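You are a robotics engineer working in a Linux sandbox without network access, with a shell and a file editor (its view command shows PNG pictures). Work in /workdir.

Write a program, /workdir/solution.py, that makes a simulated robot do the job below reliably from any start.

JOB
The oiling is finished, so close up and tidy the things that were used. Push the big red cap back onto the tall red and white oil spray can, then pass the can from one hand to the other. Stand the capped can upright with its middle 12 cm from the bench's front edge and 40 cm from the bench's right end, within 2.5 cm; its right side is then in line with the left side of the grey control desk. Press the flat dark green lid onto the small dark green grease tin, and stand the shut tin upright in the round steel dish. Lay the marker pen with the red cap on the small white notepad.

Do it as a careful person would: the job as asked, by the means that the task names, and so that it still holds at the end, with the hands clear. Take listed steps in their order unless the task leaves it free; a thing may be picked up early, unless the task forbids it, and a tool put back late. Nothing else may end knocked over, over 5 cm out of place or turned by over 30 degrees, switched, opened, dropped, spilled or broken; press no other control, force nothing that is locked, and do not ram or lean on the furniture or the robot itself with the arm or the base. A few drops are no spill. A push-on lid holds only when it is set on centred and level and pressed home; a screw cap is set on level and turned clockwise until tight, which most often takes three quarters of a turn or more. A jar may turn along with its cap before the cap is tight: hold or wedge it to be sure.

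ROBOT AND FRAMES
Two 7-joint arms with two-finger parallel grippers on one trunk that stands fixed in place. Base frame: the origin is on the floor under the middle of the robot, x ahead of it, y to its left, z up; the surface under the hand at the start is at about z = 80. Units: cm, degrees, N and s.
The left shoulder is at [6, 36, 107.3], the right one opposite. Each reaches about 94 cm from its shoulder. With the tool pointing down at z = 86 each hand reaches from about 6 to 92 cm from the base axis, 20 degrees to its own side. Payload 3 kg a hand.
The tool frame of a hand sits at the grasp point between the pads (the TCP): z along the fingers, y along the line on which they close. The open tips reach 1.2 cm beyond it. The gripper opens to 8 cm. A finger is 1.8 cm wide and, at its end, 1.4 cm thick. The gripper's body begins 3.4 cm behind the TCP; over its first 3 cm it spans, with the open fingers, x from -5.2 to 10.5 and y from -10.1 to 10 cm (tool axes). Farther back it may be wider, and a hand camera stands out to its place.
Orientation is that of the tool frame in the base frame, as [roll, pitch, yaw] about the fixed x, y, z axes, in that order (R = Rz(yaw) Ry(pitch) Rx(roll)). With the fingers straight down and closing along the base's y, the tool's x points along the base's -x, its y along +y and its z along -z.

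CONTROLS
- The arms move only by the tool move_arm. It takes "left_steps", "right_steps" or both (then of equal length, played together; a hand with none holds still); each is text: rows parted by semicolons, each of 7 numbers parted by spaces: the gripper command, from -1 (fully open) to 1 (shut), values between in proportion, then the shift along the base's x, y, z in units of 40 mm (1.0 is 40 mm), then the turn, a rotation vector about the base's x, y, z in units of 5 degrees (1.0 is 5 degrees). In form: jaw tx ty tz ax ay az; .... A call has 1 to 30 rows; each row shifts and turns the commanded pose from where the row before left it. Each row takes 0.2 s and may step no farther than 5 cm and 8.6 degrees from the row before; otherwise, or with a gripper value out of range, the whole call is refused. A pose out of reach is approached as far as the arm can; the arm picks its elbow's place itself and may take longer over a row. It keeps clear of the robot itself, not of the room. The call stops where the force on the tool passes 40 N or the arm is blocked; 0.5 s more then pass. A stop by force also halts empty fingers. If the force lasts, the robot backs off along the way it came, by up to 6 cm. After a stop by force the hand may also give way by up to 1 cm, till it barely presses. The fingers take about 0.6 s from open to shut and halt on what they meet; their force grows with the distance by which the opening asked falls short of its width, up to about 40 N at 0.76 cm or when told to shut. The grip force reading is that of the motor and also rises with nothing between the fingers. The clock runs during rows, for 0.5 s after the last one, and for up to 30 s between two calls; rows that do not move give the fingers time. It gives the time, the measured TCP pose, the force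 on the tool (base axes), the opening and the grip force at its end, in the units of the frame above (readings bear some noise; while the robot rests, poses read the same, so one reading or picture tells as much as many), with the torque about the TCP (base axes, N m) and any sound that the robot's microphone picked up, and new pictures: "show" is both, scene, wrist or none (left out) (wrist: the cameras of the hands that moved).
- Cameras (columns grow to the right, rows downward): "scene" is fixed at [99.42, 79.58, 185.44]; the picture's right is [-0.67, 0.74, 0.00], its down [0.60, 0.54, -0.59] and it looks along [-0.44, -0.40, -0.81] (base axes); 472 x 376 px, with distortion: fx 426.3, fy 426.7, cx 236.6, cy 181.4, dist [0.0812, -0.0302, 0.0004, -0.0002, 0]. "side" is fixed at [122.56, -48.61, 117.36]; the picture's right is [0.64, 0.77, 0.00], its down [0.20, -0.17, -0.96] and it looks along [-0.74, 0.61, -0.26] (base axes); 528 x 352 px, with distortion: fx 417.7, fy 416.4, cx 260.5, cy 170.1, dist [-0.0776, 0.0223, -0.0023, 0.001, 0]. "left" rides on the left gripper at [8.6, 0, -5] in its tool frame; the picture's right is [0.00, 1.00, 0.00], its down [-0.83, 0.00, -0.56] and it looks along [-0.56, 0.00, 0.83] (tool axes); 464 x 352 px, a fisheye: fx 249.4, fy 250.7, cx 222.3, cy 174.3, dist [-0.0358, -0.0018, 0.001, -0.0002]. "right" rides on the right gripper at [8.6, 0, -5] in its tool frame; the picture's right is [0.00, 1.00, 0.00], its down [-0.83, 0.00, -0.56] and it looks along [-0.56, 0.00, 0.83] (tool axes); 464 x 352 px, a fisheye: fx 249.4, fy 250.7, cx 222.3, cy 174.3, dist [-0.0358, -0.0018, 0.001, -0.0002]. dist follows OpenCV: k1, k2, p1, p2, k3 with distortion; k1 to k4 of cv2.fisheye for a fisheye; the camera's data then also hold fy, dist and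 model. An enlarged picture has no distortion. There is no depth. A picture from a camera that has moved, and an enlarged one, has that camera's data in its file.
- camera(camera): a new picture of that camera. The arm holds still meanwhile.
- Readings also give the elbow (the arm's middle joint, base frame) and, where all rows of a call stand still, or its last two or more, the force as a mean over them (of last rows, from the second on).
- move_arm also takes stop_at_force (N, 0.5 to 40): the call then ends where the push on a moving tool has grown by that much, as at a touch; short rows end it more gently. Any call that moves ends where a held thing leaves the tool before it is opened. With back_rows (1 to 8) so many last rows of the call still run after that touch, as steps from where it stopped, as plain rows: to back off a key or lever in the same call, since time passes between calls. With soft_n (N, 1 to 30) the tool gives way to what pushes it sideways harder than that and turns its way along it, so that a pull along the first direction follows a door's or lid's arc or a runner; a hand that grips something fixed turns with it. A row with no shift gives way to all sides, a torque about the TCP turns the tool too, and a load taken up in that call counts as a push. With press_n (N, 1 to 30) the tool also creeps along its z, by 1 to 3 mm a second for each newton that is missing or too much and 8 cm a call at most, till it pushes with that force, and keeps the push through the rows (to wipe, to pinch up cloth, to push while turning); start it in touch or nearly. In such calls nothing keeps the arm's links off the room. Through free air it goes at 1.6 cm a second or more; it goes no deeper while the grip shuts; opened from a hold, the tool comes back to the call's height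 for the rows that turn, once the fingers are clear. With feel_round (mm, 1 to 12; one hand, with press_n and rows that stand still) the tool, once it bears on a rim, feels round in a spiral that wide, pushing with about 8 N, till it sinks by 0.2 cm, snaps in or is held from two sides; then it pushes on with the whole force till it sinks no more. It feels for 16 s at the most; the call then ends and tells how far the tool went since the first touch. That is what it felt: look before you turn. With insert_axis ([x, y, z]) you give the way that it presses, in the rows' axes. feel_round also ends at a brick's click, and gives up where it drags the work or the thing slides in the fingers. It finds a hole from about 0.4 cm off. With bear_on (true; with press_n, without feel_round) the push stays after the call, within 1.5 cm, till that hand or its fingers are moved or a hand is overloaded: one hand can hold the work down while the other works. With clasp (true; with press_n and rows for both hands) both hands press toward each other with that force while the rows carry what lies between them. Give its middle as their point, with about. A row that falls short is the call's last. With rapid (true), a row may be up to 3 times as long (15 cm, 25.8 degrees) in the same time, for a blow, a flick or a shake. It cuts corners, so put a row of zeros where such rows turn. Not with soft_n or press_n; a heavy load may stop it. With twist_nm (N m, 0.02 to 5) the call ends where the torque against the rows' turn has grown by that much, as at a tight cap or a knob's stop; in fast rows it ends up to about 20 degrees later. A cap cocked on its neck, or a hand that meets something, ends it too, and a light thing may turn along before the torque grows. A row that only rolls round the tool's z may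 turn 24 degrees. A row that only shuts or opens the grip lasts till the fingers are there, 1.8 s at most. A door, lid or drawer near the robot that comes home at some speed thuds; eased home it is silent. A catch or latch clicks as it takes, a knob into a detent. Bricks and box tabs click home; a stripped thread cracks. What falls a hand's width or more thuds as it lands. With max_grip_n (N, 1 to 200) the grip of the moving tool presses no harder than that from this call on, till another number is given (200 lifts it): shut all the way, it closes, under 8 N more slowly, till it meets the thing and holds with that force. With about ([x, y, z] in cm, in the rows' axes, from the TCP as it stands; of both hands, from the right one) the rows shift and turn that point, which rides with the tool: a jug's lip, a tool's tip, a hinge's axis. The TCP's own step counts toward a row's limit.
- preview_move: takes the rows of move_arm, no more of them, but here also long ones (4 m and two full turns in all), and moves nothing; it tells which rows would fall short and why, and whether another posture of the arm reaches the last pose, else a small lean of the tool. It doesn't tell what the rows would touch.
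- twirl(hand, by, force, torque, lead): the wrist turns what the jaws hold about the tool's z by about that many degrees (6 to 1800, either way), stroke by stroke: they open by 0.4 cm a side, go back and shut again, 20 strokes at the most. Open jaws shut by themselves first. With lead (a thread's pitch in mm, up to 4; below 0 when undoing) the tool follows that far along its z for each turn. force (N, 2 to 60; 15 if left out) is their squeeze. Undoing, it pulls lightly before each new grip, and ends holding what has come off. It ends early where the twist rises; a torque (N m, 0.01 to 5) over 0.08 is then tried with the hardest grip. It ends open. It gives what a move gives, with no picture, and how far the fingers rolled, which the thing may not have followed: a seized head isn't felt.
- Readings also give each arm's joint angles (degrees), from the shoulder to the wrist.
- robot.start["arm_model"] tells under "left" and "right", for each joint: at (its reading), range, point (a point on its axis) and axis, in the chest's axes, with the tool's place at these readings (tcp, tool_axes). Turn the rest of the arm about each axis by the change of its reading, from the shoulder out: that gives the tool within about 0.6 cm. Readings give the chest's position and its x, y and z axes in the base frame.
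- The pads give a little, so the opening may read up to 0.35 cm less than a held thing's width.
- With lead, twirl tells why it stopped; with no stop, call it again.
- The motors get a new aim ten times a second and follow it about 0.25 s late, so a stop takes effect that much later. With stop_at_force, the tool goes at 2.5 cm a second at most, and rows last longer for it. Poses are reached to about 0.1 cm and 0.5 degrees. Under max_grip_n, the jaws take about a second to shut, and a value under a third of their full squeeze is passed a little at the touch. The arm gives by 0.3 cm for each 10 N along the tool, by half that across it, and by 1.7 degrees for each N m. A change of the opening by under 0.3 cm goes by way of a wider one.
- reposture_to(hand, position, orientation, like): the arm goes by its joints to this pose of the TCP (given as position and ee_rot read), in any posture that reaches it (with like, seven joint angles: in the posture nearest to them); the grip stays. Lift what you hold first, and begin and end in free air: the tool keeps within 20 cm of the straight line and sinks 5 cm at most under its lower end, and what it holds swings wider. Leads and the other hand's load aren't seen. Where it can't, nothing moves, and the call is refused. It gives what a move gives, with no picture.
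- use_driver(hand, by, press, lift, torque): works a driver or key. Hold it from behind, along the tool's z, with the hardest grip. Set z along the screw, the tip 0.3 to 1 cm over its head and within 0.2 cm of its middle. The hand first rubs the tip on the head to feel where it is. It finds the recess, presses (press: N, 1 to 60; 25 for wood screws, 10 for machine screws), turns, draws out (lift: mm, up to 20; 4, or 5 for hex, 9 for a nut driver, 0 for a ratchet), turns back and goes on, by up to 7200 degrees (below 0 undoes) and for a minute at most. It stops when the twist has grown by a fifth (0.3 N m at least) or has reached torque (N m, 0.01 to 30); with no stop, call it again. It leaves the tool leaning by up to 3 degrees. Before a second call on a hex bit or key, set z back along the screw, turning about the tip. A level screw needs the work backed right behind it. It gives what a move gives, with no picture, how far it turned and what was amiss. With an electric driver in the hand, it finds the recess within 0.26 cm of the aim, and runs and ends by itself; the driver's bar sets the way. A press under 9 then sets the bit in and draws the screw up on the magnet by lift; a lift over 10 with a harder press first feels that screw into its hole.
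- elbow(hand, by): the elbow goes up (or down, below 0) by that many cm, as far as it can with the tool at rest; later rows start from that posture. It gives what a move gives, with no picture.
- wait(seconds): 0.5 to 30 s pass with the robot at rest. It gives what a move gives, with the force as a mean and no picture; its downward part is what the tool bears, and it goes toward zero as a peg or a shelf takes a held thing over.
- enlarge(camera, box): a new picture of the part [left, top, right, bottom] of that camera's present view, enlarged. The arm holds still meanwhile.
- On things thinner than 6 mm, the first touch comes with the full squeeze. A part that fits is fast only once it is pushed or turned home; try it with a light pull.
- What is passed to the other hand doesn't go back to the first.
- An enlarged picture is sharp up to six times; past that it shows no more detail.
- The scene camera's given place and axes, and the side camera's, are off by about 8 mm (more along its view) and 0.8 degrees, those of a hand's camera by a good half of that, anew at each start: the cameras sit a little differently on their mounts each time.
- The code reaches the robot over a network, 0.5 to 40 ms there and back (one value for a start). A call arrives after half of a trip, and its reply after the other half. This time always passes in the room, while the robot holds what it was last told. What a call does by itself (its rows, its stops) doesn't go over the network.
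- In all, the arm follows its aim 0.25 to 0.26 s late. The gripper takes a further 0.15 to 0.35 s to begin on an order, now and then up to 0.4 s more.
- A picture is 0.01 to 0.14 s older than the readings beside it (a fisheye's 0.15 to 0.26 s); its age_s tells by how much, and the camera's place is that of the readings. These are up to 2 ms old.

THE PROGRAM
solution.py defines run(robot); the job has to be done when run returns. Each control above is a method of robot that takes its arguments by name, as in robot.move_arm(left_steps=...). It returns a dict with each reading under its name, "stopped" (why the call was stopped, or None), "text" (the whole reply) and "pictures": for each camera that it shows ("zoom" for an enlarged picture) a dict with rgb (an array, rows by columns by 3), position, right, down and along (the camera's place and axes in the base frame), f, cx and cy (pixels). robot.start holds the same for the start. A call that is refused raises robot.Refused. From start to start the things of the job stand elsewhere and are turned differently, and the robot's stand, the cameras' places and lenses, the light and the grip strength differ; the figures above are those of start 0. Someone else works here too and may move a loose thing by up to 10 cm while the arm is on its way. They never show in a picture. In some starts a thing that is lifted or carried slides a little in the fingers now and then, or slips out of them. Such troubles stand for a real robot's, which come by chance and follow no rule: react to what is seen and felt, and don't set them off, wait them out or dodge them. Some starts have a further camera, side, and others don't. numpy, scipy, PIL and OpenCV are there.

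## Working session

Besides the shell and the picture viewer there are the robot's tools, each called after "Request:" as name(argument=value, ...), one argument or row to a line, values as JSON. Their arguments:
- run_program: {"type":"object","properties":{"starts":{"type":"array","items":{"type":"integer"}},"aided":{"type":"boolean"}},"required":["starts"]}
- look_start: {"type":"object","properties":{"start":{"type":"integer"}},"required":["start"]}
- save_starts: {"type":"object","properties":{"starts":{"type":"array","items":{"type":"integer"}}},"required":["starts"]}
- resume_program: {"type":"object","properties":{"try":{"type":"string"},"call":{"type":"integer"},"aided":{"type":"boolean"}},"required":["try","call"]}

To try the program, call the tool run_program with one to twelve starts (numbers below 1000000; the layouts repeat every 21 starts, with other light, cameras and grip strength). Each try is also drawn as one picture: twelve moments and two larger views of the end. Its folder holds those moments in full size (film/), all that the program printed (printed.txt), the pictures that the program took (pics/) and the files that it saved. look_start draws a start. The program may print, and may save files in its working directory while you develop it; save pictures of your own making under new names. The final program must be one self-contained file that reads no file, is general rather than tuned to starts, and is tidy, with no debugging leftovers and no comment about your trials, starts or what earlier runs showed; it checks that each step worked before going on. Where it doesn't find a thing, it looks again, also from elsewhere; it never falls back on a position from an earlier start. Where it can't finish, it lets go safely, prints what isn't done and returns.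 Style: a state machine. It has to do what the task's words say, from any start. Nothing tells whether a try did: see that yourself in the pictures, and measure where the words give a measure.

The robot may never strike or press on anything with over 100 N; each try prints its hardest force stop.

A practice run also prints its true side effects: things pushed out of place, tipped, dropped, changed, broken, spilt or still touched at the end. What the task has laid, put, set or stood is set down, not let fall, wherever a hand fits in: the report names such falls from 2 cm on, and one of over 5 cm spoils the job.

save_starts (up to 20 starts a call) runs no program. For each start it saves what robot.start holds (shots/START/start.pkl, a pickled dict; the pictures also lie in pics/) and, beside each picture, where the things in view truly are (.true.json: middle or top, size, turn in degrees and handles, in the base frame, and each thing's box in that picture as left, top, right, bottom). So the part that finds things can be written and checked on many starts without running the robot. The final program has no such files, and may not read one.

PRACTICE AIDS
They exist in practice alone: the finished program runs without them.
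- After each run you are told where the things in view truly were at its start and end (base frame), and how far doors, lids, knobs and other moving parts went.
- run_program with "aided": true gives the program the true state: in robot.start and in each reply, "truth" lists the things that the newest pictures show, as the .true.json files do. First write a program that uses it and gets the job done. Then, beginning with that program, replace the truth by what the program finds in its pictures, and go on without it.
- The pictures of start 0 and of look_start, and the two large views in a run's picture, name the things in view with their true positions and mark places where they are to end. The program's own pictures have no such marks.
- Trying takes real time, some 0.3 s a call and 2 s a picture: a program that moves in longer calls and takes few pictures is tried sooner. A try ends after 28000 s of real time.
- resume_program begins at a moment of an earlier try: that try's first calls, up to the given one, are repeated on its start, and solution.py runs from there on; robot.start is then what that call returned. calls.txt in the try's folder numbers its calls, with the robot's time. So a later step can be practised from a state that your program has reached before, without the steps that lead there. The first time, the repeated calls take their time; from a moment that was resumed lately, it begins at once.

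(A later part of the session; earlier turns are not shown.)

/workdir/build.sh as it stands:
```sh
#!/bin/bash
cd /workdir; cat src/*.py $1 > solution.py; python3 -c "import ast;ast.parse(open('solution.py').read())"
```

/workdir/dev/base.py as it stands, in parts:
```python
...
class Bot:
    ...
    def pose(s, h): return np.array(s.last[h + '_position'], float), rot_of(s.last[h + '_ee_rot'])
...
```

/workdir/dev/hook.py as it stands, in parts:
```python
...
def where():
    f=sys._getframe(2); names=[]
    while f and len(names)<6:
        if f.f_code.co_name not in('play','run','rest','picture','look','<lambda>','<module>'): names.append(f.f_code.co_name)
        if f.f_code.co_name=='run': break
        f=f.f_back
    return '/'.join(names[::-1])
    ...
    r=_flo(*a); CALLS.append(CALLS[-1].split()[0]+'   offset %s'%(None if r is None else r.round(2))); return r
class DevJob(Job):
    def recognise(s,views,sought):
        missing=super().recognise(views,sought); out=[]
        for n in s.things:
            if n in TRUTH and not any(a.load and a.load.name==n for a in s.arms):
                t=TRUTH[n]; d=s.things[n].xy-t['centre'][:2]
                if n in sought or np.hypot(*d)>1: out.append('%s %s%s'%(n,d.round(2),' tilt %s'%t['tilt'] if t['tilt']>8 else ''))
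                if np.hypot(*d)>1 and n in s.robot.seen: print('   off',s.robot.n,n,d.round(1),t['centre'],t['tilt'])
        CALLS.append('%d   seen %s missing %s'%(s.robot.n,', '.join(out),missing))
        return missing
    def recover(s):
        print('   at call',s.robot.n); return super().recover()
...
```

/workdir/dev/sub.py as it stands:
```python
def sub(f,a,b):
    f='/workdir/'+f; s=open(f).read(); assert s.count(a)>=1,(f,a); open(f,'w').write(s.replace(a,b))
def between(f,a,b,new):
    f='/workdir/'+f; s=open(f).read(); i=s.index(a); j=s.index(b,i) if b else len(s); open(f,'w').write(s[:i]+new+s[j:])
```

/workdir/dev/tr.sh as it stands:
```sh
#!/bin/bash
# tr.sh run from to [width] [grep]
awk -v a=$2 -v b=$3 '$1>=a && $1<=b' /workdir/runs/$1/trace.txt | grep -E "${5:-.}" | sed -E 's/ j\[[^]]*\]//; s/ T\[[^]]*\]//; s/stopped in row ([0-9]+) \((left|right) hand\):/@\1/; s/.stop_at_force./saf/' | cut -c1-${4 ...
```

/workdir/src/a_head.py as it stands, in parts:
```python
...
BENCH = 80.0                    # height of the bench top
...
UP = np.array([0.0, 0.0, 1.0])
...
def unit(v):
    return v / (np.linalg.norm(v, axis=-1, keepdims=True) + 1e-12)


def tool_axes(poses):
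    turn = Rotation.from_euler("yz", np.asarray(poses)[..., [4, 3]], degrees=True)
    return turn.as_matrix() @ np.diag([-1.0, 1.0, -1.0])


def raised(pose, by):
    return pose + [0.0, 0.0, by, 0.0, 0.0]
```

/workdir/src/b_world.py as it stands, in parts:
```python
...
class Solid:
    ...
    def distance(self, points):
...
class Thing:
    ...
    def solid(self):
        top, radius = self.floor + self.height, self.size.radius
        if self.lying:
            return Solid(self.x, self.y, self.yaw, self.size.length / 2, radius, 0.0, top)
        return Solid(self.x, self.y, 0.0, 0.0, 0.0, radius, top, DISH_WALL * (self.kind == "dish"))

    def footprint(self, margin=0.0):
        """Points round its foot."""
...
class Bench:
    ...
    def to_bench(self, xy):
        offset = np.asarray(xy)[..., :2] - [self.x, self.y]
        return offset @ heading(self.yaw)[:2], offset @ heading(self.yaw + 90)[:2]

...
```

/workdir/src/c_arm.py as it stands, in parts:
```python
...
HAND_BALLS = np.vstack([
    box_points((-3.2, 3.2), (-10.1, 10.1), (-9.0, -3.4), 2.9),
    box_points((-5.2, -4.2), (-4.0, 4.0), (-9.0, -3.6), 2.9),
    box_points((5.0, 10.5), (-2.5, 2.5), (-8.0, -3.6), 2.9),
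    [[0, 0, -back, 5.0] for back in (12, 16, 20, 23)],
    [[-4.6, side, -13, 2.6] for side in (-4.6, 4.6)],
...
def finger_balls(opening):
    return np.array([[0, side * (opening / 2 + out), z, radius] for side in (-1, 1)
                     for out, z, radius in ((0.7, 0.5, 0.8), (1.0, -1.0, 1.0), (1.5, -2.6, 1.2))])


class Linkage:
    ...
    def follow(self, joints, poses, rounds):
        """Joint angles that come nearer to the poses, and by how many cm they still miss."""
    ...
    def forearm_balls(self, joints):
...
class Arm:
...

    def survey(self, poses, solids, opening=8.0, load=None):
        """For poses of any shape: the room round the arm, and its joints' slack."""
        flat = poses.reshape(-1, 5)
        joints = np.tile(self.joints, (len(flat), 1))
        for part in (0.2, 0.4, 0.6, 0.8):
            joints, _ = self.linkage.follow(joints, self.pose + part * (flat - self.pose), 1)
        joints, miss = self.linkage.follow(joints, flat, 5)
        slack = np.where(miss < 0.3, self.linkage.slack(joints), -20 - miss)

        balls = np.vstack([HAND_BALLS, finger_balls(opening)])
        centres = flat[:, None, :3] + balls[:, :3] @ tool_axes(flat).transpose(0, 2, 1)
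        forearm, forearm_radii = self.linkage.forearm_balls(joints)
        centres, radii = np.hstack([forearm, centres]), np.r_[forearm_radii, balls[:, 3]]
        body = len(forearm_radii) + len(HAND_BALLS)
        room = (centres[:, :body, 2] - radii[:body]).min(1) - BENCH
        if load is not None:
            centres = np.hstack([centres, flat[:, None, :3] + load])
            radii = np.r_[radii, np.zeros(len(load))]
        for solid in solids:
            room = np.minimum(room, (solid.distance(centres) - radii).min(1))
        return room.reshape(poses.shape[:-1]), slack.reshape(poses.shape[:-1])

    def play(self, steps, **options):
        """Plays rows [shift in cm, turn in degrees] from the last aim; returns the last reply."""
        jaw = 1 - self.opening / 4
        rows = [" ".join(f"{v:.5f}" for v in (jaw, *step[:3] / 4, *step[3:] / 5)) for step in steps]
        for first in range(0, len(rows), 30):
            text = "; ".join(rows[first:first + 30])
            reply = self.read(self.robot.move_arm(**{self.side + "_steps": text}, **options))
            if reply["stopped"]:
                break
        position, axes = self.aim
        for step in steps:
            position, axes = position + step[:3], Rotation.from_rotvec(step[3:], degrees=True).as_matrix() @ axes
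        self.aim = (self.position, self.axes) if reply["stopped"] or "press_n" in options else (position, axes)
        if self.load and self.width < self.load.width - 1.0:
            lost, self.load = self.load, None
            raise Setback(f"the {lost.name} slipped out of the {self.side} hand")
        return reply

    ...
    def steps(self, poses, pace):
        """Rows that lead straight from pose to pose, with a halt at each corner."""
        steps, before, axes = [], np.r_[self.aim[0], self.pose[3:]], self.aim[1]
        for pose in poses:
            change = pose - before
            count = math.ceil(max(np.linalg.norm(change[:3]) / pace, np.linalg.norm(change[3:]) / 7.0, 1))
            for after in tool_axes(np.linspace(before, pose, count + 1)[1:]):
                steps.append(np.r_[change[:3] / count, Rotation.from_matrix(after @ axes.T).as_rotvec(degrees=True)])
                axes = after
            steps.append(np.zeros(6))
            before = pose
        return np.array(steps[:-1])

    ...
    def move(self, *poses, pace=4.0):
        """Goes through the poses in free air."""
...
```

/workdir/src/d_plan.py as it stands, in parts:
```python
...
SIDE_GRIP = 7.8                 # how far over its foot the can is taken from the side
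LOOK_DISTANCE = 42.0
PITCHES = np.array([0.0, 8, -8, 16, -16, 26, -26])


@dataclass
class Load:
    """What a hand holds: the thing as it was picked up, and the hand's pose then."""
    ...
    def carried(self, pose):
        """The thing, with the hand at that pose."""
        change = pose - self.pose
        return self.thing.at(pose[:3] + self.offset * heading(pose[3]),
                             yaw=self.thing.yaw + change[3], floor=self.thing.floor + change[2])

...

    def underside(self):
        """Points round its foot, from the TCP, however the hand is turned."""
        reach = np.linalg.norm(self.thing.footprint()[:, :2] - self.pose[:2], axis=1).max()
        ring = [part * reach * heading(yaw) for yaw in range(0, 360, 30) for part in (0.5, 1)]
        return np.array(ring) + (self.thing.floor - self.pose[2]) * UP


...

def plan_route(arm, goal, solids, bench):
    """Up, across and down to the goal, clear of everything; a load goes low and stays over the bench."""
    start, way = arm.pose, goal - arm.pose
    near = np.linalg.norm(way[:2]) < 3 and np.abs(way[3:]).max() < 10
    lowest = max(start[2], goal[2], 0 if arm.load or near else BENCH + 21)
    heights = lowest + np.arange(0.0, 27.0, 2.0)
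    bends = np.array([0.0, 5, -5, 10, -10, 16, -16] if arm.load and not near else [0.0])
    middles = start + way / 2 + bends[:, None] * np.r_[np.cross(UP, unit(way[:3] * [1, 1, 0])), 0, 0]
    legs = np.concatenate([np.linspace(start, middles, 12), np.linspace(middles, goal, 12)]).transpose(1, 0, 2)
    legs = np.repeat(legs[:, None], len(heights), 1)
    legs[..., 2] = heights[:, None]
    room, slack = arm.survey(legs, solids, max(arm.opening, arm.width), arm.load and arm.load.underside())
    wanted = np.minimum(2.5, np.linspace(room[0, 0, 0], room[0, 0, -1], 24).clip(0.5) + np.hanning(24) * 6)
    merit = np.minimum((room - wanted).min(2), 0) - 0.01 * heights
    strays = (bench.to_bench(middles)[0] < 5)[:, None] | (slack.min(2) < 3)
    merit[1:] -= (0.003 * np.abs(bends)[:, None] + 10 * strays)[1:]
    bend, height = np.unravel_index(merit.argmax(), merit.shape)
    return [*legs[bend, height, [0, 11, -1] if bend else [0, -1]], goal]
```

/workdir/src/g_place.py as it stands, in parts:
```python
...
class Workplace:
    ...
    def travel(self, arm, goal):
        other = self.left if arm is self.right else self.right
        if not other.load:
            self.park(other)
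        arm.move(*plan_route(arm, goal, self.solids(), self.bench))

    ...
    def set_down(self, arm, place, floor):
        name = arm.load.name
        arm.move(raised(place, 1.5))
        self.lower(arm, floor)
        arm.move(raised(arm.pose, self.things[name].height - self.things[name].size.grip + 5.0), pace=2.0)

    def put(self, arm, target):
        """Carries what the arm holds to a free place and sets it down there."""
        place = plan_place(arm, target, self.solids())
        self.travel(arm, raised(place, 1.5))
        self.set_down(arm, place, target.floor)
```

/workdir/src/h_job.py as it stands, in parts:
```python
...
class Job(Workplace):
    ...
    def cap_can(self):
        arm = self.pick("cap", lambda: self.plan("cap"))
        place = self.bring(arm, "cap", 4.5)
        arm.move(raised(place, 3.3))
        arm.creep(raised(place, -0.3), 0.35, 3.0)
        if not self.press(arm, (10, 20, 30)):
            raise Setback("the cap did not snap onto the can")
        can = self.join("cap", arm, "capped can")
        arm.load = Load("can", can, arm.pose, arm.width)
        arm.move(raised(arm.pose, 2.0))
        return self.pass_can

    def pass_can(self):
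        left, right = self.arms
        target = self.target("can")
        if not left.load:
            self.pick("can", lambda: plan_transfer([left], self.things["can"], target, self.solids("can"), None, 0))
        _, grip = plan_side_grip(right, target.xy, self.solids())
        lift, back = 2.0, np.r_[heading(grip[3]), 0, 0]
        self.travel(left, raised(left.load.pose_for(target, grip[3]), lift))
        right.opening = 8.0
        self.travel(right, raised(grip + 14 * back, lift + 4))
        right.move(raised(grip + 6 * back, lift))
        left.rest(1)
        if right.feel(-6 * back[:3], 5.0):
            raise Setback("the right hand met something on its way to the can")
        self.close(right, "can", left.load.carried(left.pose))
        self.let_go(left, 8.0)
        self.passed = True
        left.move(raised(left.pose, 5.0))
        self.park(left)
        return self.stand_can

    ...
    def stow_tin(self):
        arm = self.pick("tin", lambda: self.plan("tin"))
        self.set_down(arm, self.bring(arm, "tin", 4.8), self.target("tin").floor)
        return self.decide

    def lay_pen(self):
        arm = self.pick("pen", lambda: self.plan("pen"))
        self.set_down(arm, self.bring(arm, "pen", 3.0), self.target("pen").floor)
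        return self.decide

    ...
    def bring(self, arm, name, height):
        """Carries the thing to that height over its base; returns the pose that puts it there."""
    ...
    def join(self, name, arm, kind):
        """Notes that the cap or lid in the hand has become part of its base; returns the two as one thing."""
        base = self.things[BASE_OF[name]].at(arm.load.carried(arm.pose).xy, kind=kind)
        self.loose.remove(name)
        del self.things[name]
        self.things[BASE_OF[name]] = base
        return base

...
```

```bash
cd /workdir && cat > /tmp/e.py <<'EOF'
import sys; sys.path.insert(0,'dev')
from sub import *
between('src/d_plan.py','    def underside(self):','@dataclass\nclass Transfer','''    def balls(self):
        """Points round its foot in the tool frame; they may pass 1 cm nearer to things than the arm."""
        points = (self.carried(self.pose).footprint() - self.pose[:3]) @ tool_axes(self.pose)
        return np.pad(points, ((0, 0), (0, 1)), constant_values=-1.0)


''')
between('src/d_plan.py','def plan_route(',None,'''def plan_route(arm, goal, solids, bench):
    """The corners of a way to the goal that clears everything.

    An empty hand goes up, across and down.  A load stays over the bench, and rises only where it has to.
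    """
    start, way, load = arm.pose, goal - arm.pose, arm.load
    near = np.linalg.norm(way[:2]) < 3 and np.abs(way[3:]).max() < 10
    if load:
        lowest = start[2] - load.carried(start).floor + BENCH + CARRY_HEIGHT
    else:
        lowest = max(start[2], goal[2], 0 if near else BENCH + 21)
    heights = lowest + np.r_[0:7:0.5, 7:28:1.5] if load else lowest + np.r_[0:27:2.0]
    bends = np.array([0.0, 5, -5, 10, -10, 16, -16] if load and not near else [0.0])
    middles = start + way / 2 + bends[:, None] * np.r_[np.cross(UP, unit(way[:3] * [1, 1, 0])), 0, 0]
    paths = np.concatenate([np.linspace(start, middles, 13)[:-1], np.linspace(middles, goal, 13)]).transpose(1, 0, 2)
    poses = np.repeat(paths[:, None], len(heights), 1)
    poses[..., 2] = heights[:, None]

    def survey(poses):
        return arm.survey(poses, solids, max(arm.opening, arm.width), load)

    room, slack = survey(poses)
    ends, _ = survey(np.array([poses[0, 0, 0], raised(goal, max(0.0, lowest - goal[2]))]))
    wanted = np.minimum(2.2, np.linspace(*ends.clip(1.5 if load else 0.5), 25) - 0.1 + np.hanning(25) * 6)
    shortfall = np.minimum.accumulate(np.minimum(room - wanted, 0)[:, ::-1], 1)[:, ::-1]
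    levels = (shortfall - 0.01 * heights[:, None]).argmax(1)
    needed = heights[levels]
    needed[:, [0, -1]] = np.maximum(needed[:, [0, -1]], [start[2], goal[2]])
    stairs = np.minimum(np.maximum.accumulate(needed, 1)[:, 1:], np.maximum.accumulate(needed[:, ::-1], 1)[:, :0:-1])
    if not load:
        stairs[:] = stairs.max()
    strays = (bench.to_bench(middles)[0] < 5) | (np.take_along_axis(slack, levels[:, None], 1).min((1, 2)) < 3)
    exposure = ((stairs - lowest + 2) * np.linalg.norm(np.diff(paths[..., :2], axis=1), axis=2)).sum(1)
    best = (shortfall.max(1).min(1) - 0.001 * exposure - 10 * (strays & (bends != 0))).argmax()

    corners, before = [], start[2]
    for k, height in enumerate(stairs[best]):
        if abs(height - before) > 0.05 or (k == 12 and bends[best]):
            corners += [np.r_[paths[best, k, :2], z, paths[best, k, 3:]] for z in (before, height)]
        before = height
    return [*corners, raised(goal, before - goal[2]), goal]


''')
sub('src/d_plan.py','LOOK_DISTANCE = 42.0\n','CARRY_HEIGHT = 1.2              # of a load over the bench, so that it does not fall far if it slips\nLOOK_DISTANCE = 42.0\n')
sub('src/c_arm.py','''        balls = np.vstack([HAND_BALLS, finger_balls(opening)])
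''','''        balls = np.vstack([HAND_BALLS, finger_balls(opening)] + ([load.balls()] if load else []))
''')
sub('src/c_arm.py','''        if load is not None:
            centres = np.hstack([centres, flat[:, None, :3] + load])
            radii = np.r_[radii, np.zeros(len(load))]
''','')
sub('src/c_arm.py','''            change = pose - before
''','''            change = pose - before
            if steps and np.abs(change).max() < 0.05:
                continue
''')
sub('src/g_place.py','arm.move(raised(place, 1.5))','arm.move(raised(place, CARRY_HEIGHT))')
sub('src/g_place.py','self.travel(arm, raised(place, 1.5))','self.travel(arm, raised(place, CARRY_HEIGHT))')
sub('src/h_job.py','lift, back = 2.0,','lift, back = 4.0,')
sub('src/h_job.py','self.bring(arm, "tin", 4.8)','self.bring(arm, "tin", 4.0)')
sub('src/h_job.py','self.bring(arm, "pen", 3.0)','self.bring(arm, "pen", 2.0)')
sub('src/h_job.py','arm.move(raised(arm.pose, 2.0))\n        return self.pass_can','arm.move(raised(arm.pose, CARRY_HEIGHT))\n        return self.pass_can')
EOF
python3 /tmp/e.py && sed -n '/^def plan_route/,$p' src/d_plan.py | head -5; ls dev
```

```text
def plan_route(arm, goal, solids, bench):
    """The corners of a way to the goal that clears everything.

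    An empty hand goes up, across and down.  A load stays over the bench, and rises only where it has to.
    """
R.pkl
a.png
b.png
ba.py
base.py
cstat.py
dl.py
evalfind.py
exp1.py
fingfit.py
hook.py
hook_aided.py
kin.py
layouts.pkl
layouts.py
lg.py
m2.py
mont.py
offl.py
old
rp.py
sub.py
t1.py
t2.py
t3.py
tab.py
tr.sh
vl.py
```

```bash
cd /workdir && cat > /tmp/e.py <<'EOF'
import sys; sys.path.insert(0,'dev')
from sub import *
between('src/d_plan.py','    def balls(self):','@dataclass\nclass Transfer','''    def foot(self):
        """Points round its foot, in the tool frame."""
        return (self.carried(self.pose).footprint() - self.pose[:3]) @ tool_axes(self.pose)


''')
between('src/c_arm.py','    def survey(','    def play(','''    def survey(self, poses, solids, opening=8.0, load=None):
        """For poses of any shape: the room round the arm, and its joints' slack.  A load needs half the room."""
        flat = poses.reshape(-1, 5)
        joints = np.tile(self.joints, (len(flat), 1))
        for part in (0.2, 0.4, 0.6, 0.8):
            joints, _ = self.linkage.follow(joints, self.pose + part * (flat - self.pose), 1)
        joints, miss = self.linkage.follow(joints, flat, 5)
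        slack = np.where(miss < 0.3, self.linkage.slack(joints), -20 - miss)

        def in_base(points):
            return flat[:, None, :3] + points @ tool_axes(flat).transpose(0, 2, 1)

        balls = np.vstack([HAND_BALLS, finger_balls(opening)])
        forearm, forearm_radii = self.linkage.forearm_balls(joints)
        centres, radii = np.hstack([forearm, in_base(balls[:, :3])]), np.r_[forearm_radii, balls[:, 3]]
        body = len(forearm_radii) + len(HAND_BALLS)
        rooms = [(centres[:, :body, 2] - radii[:body]).min(1) - BENCH]
        rooms += [(solid.distance(centres) - radii).min(1) for solid in solids]
        if load:
            foot = in_base(load.foot())
            rooms += [2 * solid.distance(foot).min(1) for solid in solids]
        return np.min(rooms, 0).reshape(poses.shape[:-1]), slack.reshape(poses.shape[:-1])

''')
sub('src/d_plan.py','''np.linspace(*ends.clip(1.5 if load else 0.5), 25) - 0.1 + np.hanning(25) * 6)''','''np.linspace(*ends.clip(0.6), 25) + np.hanning(25) * 6)''')
sub('src/d_plan.py','''    shortfall = np.minimum.accumulate(np.minimum(room - wanted, 0)[:, ::-1], 1)[:, ::-1]
    levels = (shortfall - 0.01 * heights[:, None]).argmax(1)
''','''    shortfall = np.maximum.accumulate(np.maximum(wanted - room, 0)[:, ::-1], 1)[:, ::-1] ** 2
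    levels = (shortfall + (0.03 if load else 0.005) * heights[:, None]).argmin(1)
''')
sub('src/d_plan.py','''(shortfall.max(1).min(1) - 0.001 * exposure - 10 * (strays & (bends != 0))).argmax()''','''(np.take_along_axis(shortfall, levels[:, None], 1).max((1, 2)) + 0.003 * exposure
            + 10 * (strays & (bends != 0))).argmin()''')
sub('dev/hook.py','class DevJob(Job):','''_pr=plan_route
def plan_route(arm,goal,*a):
    t=time.process_time(); r=_pr(arm,goal,*a)
    if arm.load: CALLS.append(CALLS[-1].split()[0]+'   route %s %.1fs '%(arm.load.name,time.process_time()-t)+' '.join('(%.0f %.0f h%.1f)'%(p[0],p[1],arm.load.carried(p).floor-80) for p in [arm.pose,*r]))
    return r
class DevJob(Job):''')
EOF
python3 /tmp/e.py && ./build.sh dev/hook.py
```

```text
(no output)
```

Request:
run_program(
  starts=[8,2,3,7,16,17],
  aided=true,
)

```text
start 8: the program ran to its end; ended at 316 s after 173 calls; force stops 0; side effects: none; picture: runs/014_start8/film.png
truly, at the start (base frame, cm): penetrating oil can middle [70.3, 19.4, 88.1], turned -54.0 degrees; front of the bench top [58.2, 35.0, 80.0], turned -90.0 degrees; grease tin middle [68.8, 2.7, 82.5], turned -113.0 degrees; parts dish top [52.4, 14.9, 81.4], turned 108.0 degrees; marker pen middle [64.8, -19.0, 80.9], turned 155.0 degrees; pad of test records middle [49.4, -19.8, 80.4], turned -170.0 degrees; grease tin lid middle [67.0, -7.0, 80.5], turned -90.0 degrees; lid middle [65.0, 35.0, 82.3], turned -90.0 degrees; end cap middle [81.7, -15.6, 82.9], turned -90.0 degrees; end cap middle [81.5, -20.6, 82.9], turned -50.0 degrees; tray of finished cylinders middle [79.2, -20.5, 80.6], turned -90.0 degrees; finished cylinder middle [81.7, -15.6, 81.5], turned -90.0 degrees;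 end cap middle [81.7, -25.6, 82.9], turned -10.0 degrees; finished cylinder middle [81.5, -20.6, 81.5], turned -50.0 degrees; steel parts dish middle [52.4, 14.9, 82.1], turned 108.0 degrees; finished cylinder middle [81.7, -25.6, 81.5], turned -10.0 degrees
truly, at the end (base frame, cm): penetrating oil can middle [55.6, -4.7, 88.1], turned -139.0 degrees; front of the bench top [58.2, 35.0, 80.0], turned -90.0 degrees; grease tin middle [52.3, 14.7, 83.9], turned -127.0 degrees; parts dish top [52.4, 14.9, 81.4], turned 108.0 degrees; marker pen middle [48.7, -19.8, 81.7], turned -170.0 degrees; pad of test records middle [49.4, -19.8, 80.4], turned -170.0 degrees; grease tin lid middle [52.3, 14.7, 86.2], turned -168.0 degrees; steel parts dish middle [52.4, 14.9, 82.1], turned 108.0 degrees
truly, parts that move: upper coils slides from 0 (shut) to 8 (open) mm: 0 at the start, 0 to 0 on the way, 0 at the end; spring feeder slide slides from 0 (shut) to 66 (open) mm: 0 at the start, 0 to 0 on the way, 0 at the end
The job is done.

start 2: the program ran to its end; ended at 298 s after 169 calls; force stops 0; side effects: none; picture: runs/014_start2/film.png
truly, at the start (base frame, cm): penetrating oil can middle [74.3, 24.3, 88.1], turned -111.0 degrees; front of the bench top [63.2, 40.0, 80.0], turned -90.0 degrees; grease tin middle [73.7, 5.7, 82.5], turned -139.0 degrees; parts dish top [60.8, 14.9, 81.4], turned -178.0 degrees; marker pen middle [73.0, -16.0, 80.9], turned -90.0 degrees; pad of test records middle [64.1, -16.6, 80.4], turned -111.0 degrees; grease tin lid middle [72.0, -2.0, 80.5], turned -90.0 degrees; end cap middle [86.5, -15.6, 82.9], turned -50.0 degrees; end cap middle [86.7, -10.6, 82.9], turned -90.0 degrees; end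 cap middle [86.7, -20.6, 82.9], turned -10.0 degrees; tray of finished cylinders middle [84.2, -15.5, 80.6], turned -90.0 degrees; finished cylinder middle [86.5, -15.6, 81.5], turned -50.0 degrees; finished cylinder middle [86.7, -10.6, 81.5], turned -90.0 degrees; finished cylinder middle [86.7, -20.6, 81.5], turned -10.0 degrees; lid middle [70.0, 40.0, 82.3], turned -90.0 degrees; reject tray middle [84.2, -32.0, 80.6], turned -90.0 degrees
truly, at the end (base frame, cm): penetrating oil can middle [61.1, 0.2, 88.1], turned 142.0 degrees; front of the bench top [63.2, 40.0, 80.0], turned -90.0 degrees; grease tin middle [60.7, 15.0, 83.9], turned 162.0 degrees; parts dish top [60.8, 14.9, 81.4], turned -178.0 degrees; marker pen middle [64.2, -16.7, 81.7], turned -111.0 degrees; pad of test records middle [64.1, -16.6, 80.4], turned -111.0 degrees; grease tin lid middle [60.7, 15.0, 86.2], turned 135.0 degrees
truly, parts that move: spring feeder slide slides from 0 (shut) to 66 (open) mm: 0 at the start, 0 to 0 on the way, 0 at the end; cap pusher slides from 0 (shut) to 83 (open) mm: 0 at the start, 0 to 0 on the way, 0 at the end
The job is done.

start 3: the program ran to its end; ended at 448 s after 271 calls; force stops 0; side effects: lubricant tipped; picture: runs/014_start3/film.png
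truly, at the start (base frame, cm): penetrating oil can middle [67.3, 18.7, 88.1], turned -61.0 degrees; front of the bench top [58.2, 30.0, 80.0], turned -90.0 degrees; grease tin middle [70.8, 0.7, 82.5], turned -21.0 degrees; parts dish top [51.0, 18.0, 81.4], turned 102.0 degrees; marker pen middle [67.4, -22.6, 80.9], turned -101.0 degrees; pad of test records middle [50.7, -24.7, 80.4], turned 28.0 degrees; grease tin lid middle [67.0, -12.0, 80.5], turned -90.0 degrees; lid middle [65.0, 30.0, 82.3], turned -90.0 degrees; steel parts dish middle [51.0, 18.0, 82.1], turned 102.0 degrees; tray of finished cylinders middle [79.2, -25.5, 80.6], turned -90.0 degrees; end cap middle [81.5, -25.6, 82.9], turned -50.0 degrees; end cap middle [81.7, -20.6, 82.9], turned -90.0 degrees; end cap middle [81.7, -30.6, 82.9], turned -10.0 degrees; finished cylinder middle [81.5, -25.6, 81.5], turned -50.0 degrees; finished cylinder middle [81.7, -20.6, 81.5], turned -90.0 degrees
truly, at the end (base frame, cm): penetrating oil can middle [67.6, 18.2, 83.3], turned 26.0 degrees; front of the bench top [58.2, 30.0, 80.0], turned -90.0 degrees; grease tin middle [70.8, 0.7, 82.5], turned -21.0 degrees; parts dish top [51.0, 18.0, 81.4], turned 102.0 degrees; marker pen middle [67.4, -22.6, 80.9], turned -101.0 degrees; pad of test records middle [50.7, -24.7, 80.4], turned 28.0 degrees; lid middle [64.7, 26.9, 83.3], turned -166.0 degrees; steel parts dish middle [51.0, 18.0, 82.1], turned 102.0 degrees
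truly, parts that move: spring feeder slide slides from 0 (shut) to 66 (open) mm: 0 at the start, 0 to 0 on the way, 0 at the end; upper coils slides from 0 (shut) to 8 (open) mm: 0 at the start, 0 to 0 on the way, 0 at the end
cap_can: the cap slipped out of the left hand
   at call 56
   off 86 can [-1.3  1.9] [68.4, 16.8, 88.7] 15
cap_can: the can is not seen where it was
   at call 86
recover: the cap met something on its way down
   at call 92
recover: the cap met something on its way down
   at call 98
recover: the cap met something on its way down
   at call 104
recover: the cap met something on its way down
   at call 110
survey: not to be seen: can
   at call 146
survey: not to be seen: can
   at call 177
survey: not to be seen: can
   at call 208
survey: not to be seen: can
   at call 239
survey: not to be seen: can
Not done: push the cap onto the can; pass the can to the other hand; stand the can in its place; press the lid onto the tin; stand the tin in the dish; lay the pen on the notepad

start 7: the program ran to its end; ended at 179 s after 112 calls; force stops 0; side effects: lubricant is still touched; picture: runs/014_start7/film.png
truly, at the start (base frame, cm): penetrating oil can middle [76.0, 20.3, 88.1], turned -167.0 degrees; front of the bench top [63.2, 35.0, 80.0], turned -90.0 degrees; grease tin middle [75.8, 3.9, 82.5], turned -118.0 degrees; parts dish top [59.1, 14.4, 81.4], turned 123.0 degrees; marker pen middle [73.5, -20.4, 80.9], turned 80.0 degrees; pad of test records middle [56.1, -20.3, 80.4], turned 30.0 degrees; lid middle [70.0, 35.0, 82.3], turned -90.0 degrees; steel parts dish middle [59.1, 14.4, 82.1], turned 123.0 degrees; grease tin lid middle [72.0, -7.0, 80.5], turned -90.0 degrees
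truly, at the end (base frame, cm): penetrating oil can middle [61.4, -5.2, 88.1], turned 117.0 degrees; front of the bench top [63.2, 35.0, 80.0], turned -90.0 degrees; grease tin middle [75.8, 3.9, 82.5], turned -118.0 degrees; parts dish top [59.1, 14.4, 81.4], turned 123.0 degrees; marker pen middle [73.5, -20.4, 80.9], turned 80.0 degrees; pad of test records middle [56.1, -20.3, 80.4], turned 30.0 degrees; lid middle [61.4, -5.2, 95.3], turned -166.0 degrees; steel parts dish middle [59.1, 14.4, 82.1], turned 123.0 degrees; end cap middle [86.7, -15.7, 82.9], turned -90.0 degrees; finished cylinder middle [86.7, -15.7, 81.5], turned -90.0 degrees; tray of finished cylinders middle [84.2, -20.5, 80.6], turned -90.0 degrees; end cap middle [86.5, -20.6, 82.9], turned -50.0 degrees; finished cylinder middle [86.5, -20.6, 81.5], turned -50.0 degrees; end cap middle [86.7, -25.7, 82.9], turned -10.0 degrees; finished cylinder middle [86.7, -25.7, 81.5], turned -10.0 degrees; grease tin lid middle [63.4, 29.3, 80.5], turned -75.0 degrees
truly, parts that move: spring feeder slide slides from 0 (shut) to 66 (open) mm: 0 at the start, 0 to 0 on the way, 0 at the end
stand_can: the can met something on its way down
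   at call 79
recover: the can met something on its way down
   at call 82
recover: the can met something on its way down
   at call 85
recover: the can met something on its way down
   at call 88
recover: the can met something on its way down
   at call 91
recover: the can met something on its way down
   at call 94
recover: the can met something on its way down
   at call 97
recover: the can met something on its way down
   at call 100
recover: the can met something on its way down
   at call 103
recover: the can met something on its way down
   at call 106
recover: the can met something on its way down
give_up: the can met something on its way down
Not done: stand the can in its place; press the lid onto the tin; stand the tin in the dish; lay the pen on the notepad

start 16: the program ran to its end; ended at 343 s after 185 calls; force stops 0; side effects: none; picture: runs/014_start16/film.png
truly, at the start (base frame, cm): penetrating oil can middle [80.2, 23.7, 88.1], turned 51.0 degrees; front of the bench top [68.2, 35.0, 80.0], turned -90.0 degrees; grease tin middle [75.4, 11.2, 82.5], turned -123.0 degrees; parts dish top [62.5, 15.3, 81.4], turned -5.0 degrees; marker pen middle [78.0, -21.0, 80.9], turned -90.0 degrees; pad of test records middle [68.7, -20.8, 80.4], turned -173.0 degrees; grease tin lid middle [77.0, -7.0, 80.5], turned -90.0 degrees; steel parts dish middle [62.5, 15.3, 82.1], turned -5.0 degrees; end cap middle [91.7, -15.7, 82.9], turned -90.0 degrees; end cap middle [91.5, -20.6, 82.9], turned -50.0 degrees; tray of finished cylinders middle [89.2, -20.5, 80.6], turned -90.0 degrees; end cap middle [91.7, -25.7, 82.9], turned -10.0 degrees; finished cylinder middle [91.7, -15.7, 81.5], turned -90.0 degrees; finished cylinder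 middle [91.5, -20.6, 81.5], turned -50.0 degrees
truly, at the end (base frame, cm): penetrating oil can middle [66.1, -5.3, 88.1], turned -49.0 degrees; front of the bench top [68.2, 35.0, 80.0], turned -90.0 degrees; grease tin middle [62.5, 15.2, 83.9], turned -123.0 degrees; parts dish top [62.5, 15.3, 81.4], turned -5.0 degrees; marker pen middle [68.4, -20.6, 81.7], turned -172.0 degrees; pad of test records middle [68.7, -20.8, 80.4], turned -173.0 degrees; grease tin lid middle [62.5, 15.2, 86.2], turned -150.0 degrees
truly, parts that move: upper coils slides from 0 (shut) to 8 (open) mm: 0 at the start, 0 to 0 on the way, 0 at the end; spring feeder slide slides from 0 (shut) to 66 (open) mm: 0 at the start, 0 to 0 on the way, 0 at the end
The job is done.

start 17: the program ran to its end; ended at 288 s after 179 calls; force stops 0; side effects: none; picture: runs/014_start17/film.png
truly, at the start (base frame, cm): penetrating oil can middle [72.3, 22.6, 88.1], turned 133.0 degrees; front of the bench top [63.2, 35.0, 80.0], turned -90.0 degrees; grease tin middle [75.6, 3.2, 82.5], turned -143.0 degrees; parts dish top [56.0, 11.7, 81.4], turned 20.0 degrees; marker pen middle [72.3, -18.7, 80.9], turned -69.0 degrees; pad of test records middle [57.2, -20.5, 80.4], turned -106.0 degrees; lid middle [70.0, 35.0, 82.3], turned -90.0 degrees; steel parts dish middle [56.0, 11.7, 82.1], turned 20.0 degrees; grease tin lid middle [72.0, -7.0, 80.5], turned -90.0 degrees; end cap middle [86.5, -20.6, 82.9], turned -50.0 degrees; tray of finished cylinders middle [84.2, -20.5, 80.6], turned -90.0 degrees; end cap middle [86.7, -25.7, 82.9], turned -10.0 degrees; end cap middle [86.7, -15.7, 82.9], turned -90.0 degrees; finished cylinder middle [86.5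, -20.6, 81.5], turned -50.0 degrees; finished cylinder middle [86.7, -25.7, 81.5], turned -10.0 degrees; finished cylinder middle [86.7, -15.7, 81.5], turned -90.0 degrees
truly, at the end (base frame, cm): penetrating oil can middle [61.2, -4.9, 88.1], turned 73.0 degrees; front of the bench top [63.2, 35.0, 80.0], turned -90.0 degrees; grease tin middle [56.0, 11.5, 83.9], turned -158.0 degrees; parts dish top [56.0, 11.7, 81.4], turned 20.0 degrees; marker pen middle [57.3, -20.2, 81.7], turned 74.0 degrees; pad of test records middle [57.2, -20.5, 80.4], turned -106.0 degrees; grease tin lid middle [56.0, 11.5, 86.2], turned 179.0 degrees
truly, parts that move: spring feeder slide slides from 0 (shut) to 66 (open) mm: 0 at the start, 0 to 0 on the way, 0 at the end; upper coils slides from 0 (shut) to 8 (open) mm: 0 at the start, 0 to 0 on the way, 0 at the end
The job is done.
```

```bash
cd /workdir && dev/tr.sh 014_start3 48 100 250; echo; dev/tr.sh 014_start7 58 84 250
```

```text
48 pic left cap_can/pick/look_again
48   seen cap [-0.07  0.06] missing []
49 t94.4 cap_can/pick/move l n1  -> [64.82, 29.94, 86.71] [179.9, 0.4, 104.8] w8.02 F[-0.5, 0.1, 0.7]  
50 t95.1 cap_can/pick/look_again l n1  -> [64.81, 29.98, 86.63] [-180.0, 0.3, 104.8] w8.02 F[0.33, 0.12, 0.05]  
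51 pic left cap_can/pick/look_again
51   seen cap [-0.07  0.03] missing []
52 t96.0 cap_can/pick/settle l n1  -> [64.88, 30.03, 86.74] [-179.9, -0.1, 104.9] w8.02 F[-0.2, 0.8, -0.5]  
53 t98.8 cap_can/pick/feel l n11 {saf: 5.0} -> [65.08, 29.9, 83.04] [-179.9, -0.2, 104.8] w8.02 F[-0.4, 0.3, 0.0]  
54 t99.5 cap_can/pick/settle l n1  -> [64.88, 30.04, 82.97] [180.0, 0.3, 105.3] w8.02 F[-0.5, -0.6, -0.2]  
55 t101.2 cap_can/pick/close/set_opening l n1  -> [64.88, 30.05, 82.98] [180.0, 0.3, 105.3] w6.53 F[-0.06, 0.08, 0.12]  
55   route cap 0.8s (65 30 h0.0) (65 30 h0.0) (65 30 h2.7) (65 30 h2.7) (65 30 h3.7) (65 29 h3.7) (65 29 h11.2) (65 29 h11.2) (65 29 h12.7) (66 26 h12.7) (66 26 h17.2) (67 19 h17.2) (67 19 h17.5) (67 19 h17.5) (67 19 h17.5)
56 t105.4 cap_can/bring/travel/move l n30  -> [65.01, 28.91, 91.73] [179.6, 0.6, 109.0] w0.00 F[0.2, -0.1, 1.8] @15 the held thing left the tool 
57 t106.2 recover/recover/free_hands l n1  -> [64.99, 28.86, 91.58] [179.8, 0.5, 109.0] w0.00 F[-0.25, -0.06, -0.27]  
58 t107.3 recover/recover/free_hands/set_opening l n1  -> [64.98, 28.87, 91.58] [179.8, 0.5, 109.0] w1.19 F[0.17, 0.13, 0.24]  
59 t109.0 recover/recover/free_hands/withdraw/move l n6  -> [64.92, 28.88, 99.03] [179.7, 0.5, 109.0] w1.19 F[-0.4, 0.3, 0.1]  
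60 t109.7 recover/recover/free_hands r n1  -> [41.91, -46.01, 110.19] [-179.8, 0.1, -179.8] w7.98 F[0.05, 0.2, -0.12]  
61 t114.3 survey/look_round/travel/park/move l n17  -> [42.04, 46.04, 109.88] [-179.9, 0.0, -179.8] w7.99 F[0.4, 0.0, 0.0]  
62 t117.5 survey/look_round/travel/move r n9  -> [57.51, -36.14, 113.55] [-179.9, -26.0, 179.8] w7.98 F[0.9, -0.3, 0.0]  
63 t119.0 survey/look_round r n1  -> [57.62, -35.92, 113.56] [-179.9, -26.1, 179.8] w7.98 F[0.14, -0.13, 0.11]  
64 pic right survey/look_round
65 t121.4 survey/look_round/travel/move r n9  -> [57.5, -11.91, 113.29] [-179.9, -26.1, 179.8] w7.98 F[-0.2, -0.1, 0.0]  
66 t122.2 survey/look_round r n1  -> [57.5, -11.93, 113.31] [-179.9, -26.1, 179.8] w7.98 F[0.25, 0.23, 0.16]  
67 pic right survey/look_round
68 t125.2 survey/look_round/travel/park/move r n12  -> [41.98, -45.9, 109.93] [-179.8, -0.1, -179.9] w7.98 F[0.2, 0.0, 0.4]  
69 t129.0 survey/look_round/travel/move l n15  -> [61.51, 8.0, 113.15] [179.9, -26.0, 179.9] w7.99 F[0.2, -0.1, 0.0]  
70 t129.8 survey/look_round l n1  -> [61.49, 8.04, 113.23] [-180.0, -26.0, 179.9] w7.99 F[0.08, 0.14, -0.08]  
71 pic left survey/look_round
72 t131.6 survey/look_round/travel/move l n6  -> [61.4, 32.17, 113.36] [-179.8, -26.0, 179.8] w7.99 F[-0.4, -0.2, 0.5]  
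73 t132.3 survey/look_round l n1  -> [61.35, 32.15, 113.29] [180.0, -26.0, 179.9] w7.99 F[-0.22, -0.06, 0.05]  
74 pic left survey/look_round
74   seen dish [-0.08  0.43], pad [ 0.12 -0.14], cap [-0.04  0.11], can [-0.17 -0.01], tin [-0.22  0.19], pen [ 0.08 -0.38], lid [-0.19  0.08] missing []
75 t143.7 cap_can/pick/travel/move l n19  -> [64.02, 29.21, 90.23] [179.8, 0.1, 105.0] w7.99 F[-0.1, -0.9, 0.1]  
76 t144.4 cap_can/pick/look_again l n1  -> [64.01, 29.24, 90.23] [179.8, 0.2, 105.0] w7.99 F[0.06, -0.16, 0.0]  
77 pic left cap_can/pick/look_again
77   seen cap [-0.06  0.11] missing []
78 t145.4 cap_can/pick/move l n1  -> [63.91, 29.11, 86.79] [179.8, 0.2, 105.0] w7.99 F[0.3, -0.1, 1.0]  
79 t146.1 cap_can/pick/look_again l n1  -> [63.92, 29.11, 86.68] [179.8, 0.2, 105.0] w7.99 F[0.11, -0.29, 0.22]  
80 pic left cap_can/pick/look_again
80   seen cap [-0.06  0.01] missing []
81 t147.0 cap_can/pick/settle l n1  -> [63.87, 28.96, 86.71] [179.8, 0.2, 105.0] w7.99 F[0.9, 0.1, -0.3]  
82 t149.7 cap_can/pick/feel l n11 {saf: 5.0} -> [63.91, 28.93, 83.06] [179.8, 0.2, 105.0] w7.99 F[0.6, 0.6, 0.2]  
83 t151.3 cap_can/pick/close/set_opening l n1  -> [63.9, 28.98, 83.05] [179.9, -0.2, 105.0] w6.52 F[0.03, 0.15, -0.06]  
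83   route cap 0.8s (64 29 h0.0) (64 29 h0.0) (64 29 h2.2) (64 29 h2.2) (64 29 h11.2) (64 28 h11.2) (64 28 h12.7) (65 26 h12.7) (65 26 h17.2) (67 19 h17.2) (67 19 h17.5) (67 19 h17.5) (67 19 h17.5)
84 t158.6 cap_can/bring/travel/move l n30  -> [66.96, 18.63, 100.57] [179.8, -0.1, 149.9] w6.40 F[-0.1, 0.3, 1.2]  
85 t159.3 cap_can/bring/look_again l n1  -> [66.96, 18.64, 100.59] [179.8, -0.1, 149.9] w6.40 F[0.17, 0.37, -0.32]  
86 pic left cap_can/bring/look_again held err [ 0.07  0.   -2.14] tilt 0
86   seen can [-1.27  1.89] tilt 15 missing ['can']
87 t160.2 recover/recover/free_hands r n1  -> [42.02, -45.85, 109.94] [-179.8, -0.1, -179.9] w7.98 F[-0.03, 0.34, 0.29]  
88 t161.0 recover/recover/free_hands l n1  -> [66.96, 18.64, 100.59] [179.8, -0.1, 149.9] w6.40 F[-0.08, 0.02, -0.27]  
89 t161.9 recover/recover/free_hands/move l n2  -> [66.96, 18.65, 104.12] [-179.8, -0.2, 149.9] w6.40 F[-0.8, -0.2, -0.5]  
89   route cap 0.7s (67 19 h21.1) (67 19 h21.1) (67 19 h17.2) (65 26 h17.2) (65 26 h12.7) (64 28 h12.7) (64 28 h2.2) (64 29 h2.2) (64 29 h1.7) (64 29 h1.7) (64 29 h1.2)
90 t169.2 recover/recover/free_hands/put/travel/move l n30  -> [63.91, 29.06, 84.6] [-179.8, -0.2, 105.0] w6.39 F[-4.5, 0.1, 8.4]  
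91 t169.9 recover/recover/free_hands/put/set_down/move l n1  -> [63.92, 29.06, 84.6] [-179.8, -0.2, 105.0] w6.39 F[-3.97, 0.88, 8.19]  
92 t170.9 recover/free_hands/put/set_down/lower/feel l n11 {saf: 3.0} -> [63.89, 29.07, 84.61] [180.0, -0.3, 105.1] w6.39 F[0.7, 1.4, 0.7] @2 touch 
93 t171.6 recover/recover/free_hands r n1  -> [42.01, -45.86, 109.94] [-179.8, -0.1, -179.9] w7.98 F[0.0, -0.08, -0.03]  
94 t172.3 recover/recover/free_hands l n1  -> [63.91, 29.05, 84.61] [180.0, -0.3, 105.1] w6.39 F[-0.21, 0.12, 0.45]  
95 t173.4 recover/recover/free_hands/move l n2  -> [63.9, 29.16, 87.95] [180.0, -0.4, 105.1] w6.39 F[-0.3, 0.9, -1.0]  
95   route cap 0.1s (64 29 h4.9) (64 29 h4.9) (64 29 h2.7) (64 29 h2.7) (64 29 h2.2) (64 29 h2.2) (64 29 h1.2) (64 29 h1.2) (64 29 h1.2)
96 t175.8 recover/recover/free_hands/put/travel/move l n9  -> [63.94, 29.08, 84.59] [-179.9, -0.4, 105.1] w6.39 F[-4.2, 1.3, 9.2]  
97 t176.6 recover/recover/free_hands/put/set_down/move l n1  -> [63.95, 29.07, 84.59] [-179.9, -0.4, 105.0] w6.39 F[-3.0, 1.9, 9.0]  
98 t177.5 recover/free_hands/put/set_down/lower/feel l n11 {saf: 3.0} -> [63.93, 29.08, 84.59] [180.0, -0.3, 105.1] w6.39 F[-0.3, 0.8, 1.1] @2 touch 
99 t178.2 recover/recover/free_hands r n1  -> [42.01, -45.86, 109.94] [-179.8, -0.1, -179.9] w7.98 F[0.03, -0.09, -0.14]  
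100 t179.0 recover/recover/free_hands l n1  -> [63.95, 29.07, 84.59] [180.0, -0.3, 105.1] w6.39 F[0.02, 0.21, 0.43]  

58 t116.2 cap_can/creep l n1  -> [76.01, 20.12, 98.23] [-180.0, 0.4, 165.0] w6.47 F[-0.4, 0.0, -0.3]  
59 t116.9 cap_can/creep l n1  -> [75.93, 20.29, 97.85] [-180.0, 0.4, 165.0] w6.47 F[-0.1, 0.6, 0.3]  
60 t117.6 cap_can/creep l n1  -> [75.97, 20.18, 97.52] [-180.0, 0.4, 165.0] w6.47 F[0.0, 1.0, 0.6]  
61 t118.3 cap_can/creep l n1  -> [75.99, 20.17, 97.19] [-180.0, 0.4, 165.0] w6.47 F[0.5, 0.6, 1.3]  
62 t119.0 cap_can/creep l n1  -> [76.12, 20.25, 96.83] [-180.0, 0.4, 165.0] w6.47 F[0.1, 0.0, -0.2]  
63 t119.7 cap_can/creep l n1  -> [76.07, 20.18, 96.56] [-180.0, 0.5, 165.0] w6.47 F[-0.2, 0.4, 0.0]  
64 t120.4 cap_can/creep l n1  -> [76.08, 20.24, 96.14] [-180.0, 0.4, 165.0] w6.47 F[-0.1, 0.4, -0.2]  
65 t121.2 cap_can/creep l n1  -> [76.02, 20.18, 95.95] [179.8, 0.5, 165.1] w6.47 F[0.5, 1.1, 3.1]  
66 t123.2 cap_can/press l n8 {'press_n': 10} -> [76.05, 20.22, 95.92] [179.8, 0.6, 165.0] w6.47 F[-0.93, 2.38, 8.81]  
67 t125.3 cap_can/press l n8 {'press_n': 20} -> [76.08, 20.23, 95.83] [179.8, 1.0, 165.1] w6.47 F[-3.52, 3.29, 17.77]  {'heard': 'snap'}
68 t126.1 cap_can/move l n1  -> [76.02, 20.21, 95.81] [179.9, 0.9, 165.1] w6.47 F[-0.2, 0.2, 1.0]  
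69 t126.8 cap_can/move l n1  -> [76.05, 20.22, 96.8] [-179.7, 0.3, 165.1] w6.46 F[1.7, 0.9, -3.7]  
69   route can 1.2s (76 20 h1.0) (76 20 h1.0) (76 20 h1.2) (71 12 h1.2) (71 12 h5.2) (67 5 h5.2) (67 5 h4.0) (61 -5 h4.0) (61 -5 h4.0)
70 t133.2 pass_can/travel/move l n24  -> [61.16, -5.04, 99.78] [-179.8, 0.4, 90.0] w6.46 F[0.5, 0.8, -3.0]  
71 t138.6 pass_can/travel/move r n24  -> [61.4, -19.5, 95.77] [57.5, -89.6, -147.5] w8.01 F[-0.6, -0.8, 0.4]  
72 t139.7 pass_can/move r n3  -> [61.34, -11.48, 91.8] [61.8, -89.7, -151.8] w8.01 F[0.1, -0.1, 0.0]  
73 t140.4 pass_can l n1  -> [61.19, -5.08, 99.81] [-179.8, 0.4, 90.0] w6.46 F[-0.02, -0.08, -3.21]  
74 t143.3 pass_can/feel r n12 {saf: 5.0} -> [61.34, -5.33, 91.78] [69.5, -89.8, -159.5] w8.01 F[-0.5, -0.1, 0.0]  
75 t144.9 pass_can/close/set_opening r n1  -> [61.3, -5.29, 91.72] [70.9, -89.7, -160.8] w6.53 F[-2.36, 0.16, 0.28]  
76 t146.0 pass_can/let_go/set_opening l n1  -> [61.2, -5.13, 99.83] [-179.8, 0.6, 90.0] w8.00 F[1.03, -0.1, -0.96]  
77 t146.9 pass_can/move l n2  -> [60.94, -5.28, 104.82] [-179.5, 0.2, 90.0] w8.00 F[0.3, 1.1, 0.4]  
78 t151.3 pass_can/park/move l n19  -> [42.02, 45.83, 109.85] [-179.5, -0.3, -179.8] w8.00 F[-0.3, 0.1, 1.2]  
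79 t153.2 stand_can/lower/feel r n20 {saf: 3.0} -> [61.36, -5.28, 90.59] [84.6, -89.8, -174.7] w6.53 F[0.7, 0.0, 0.3] @7 touch 
80 t153.9 recover/recover/free_hands l n1  -> [42.08, 45.75, 109.87] [-179.7, -0.4, 179.9] w8.00 F[-0.01, -0.19, 0.13]  
81 t154.6 recover/recover/free_hands r n1  -> [61.36, -5.28, 90.59] [82.8, -89.8, -172.9] w6.53 F[-0.35, 0.68, -0.05]  
82 t155.5 recover/recover/free_hands/lower/feel r n16 {saf: 3.0} -> [61.38, -5.26, 90.58] [74.8, -89.9, -165.0] w6.53 F[-0.5, 1.1, 0.4] @2 touch 
83 t156.2 recover/recover/free_hands l n1  -> [42.08, 45.75, 109.87] [-179.7, -0.4, 179.9] w8.00 F[0.27, -0.04, 0.54]  
84 t156.9 recover/recover/free_hands r n1  -> [61.38, -5.26, 90.59] [76.5, -89.9, -166.7] w6.53 F[-0.27, 0.68, 0.0]  
```

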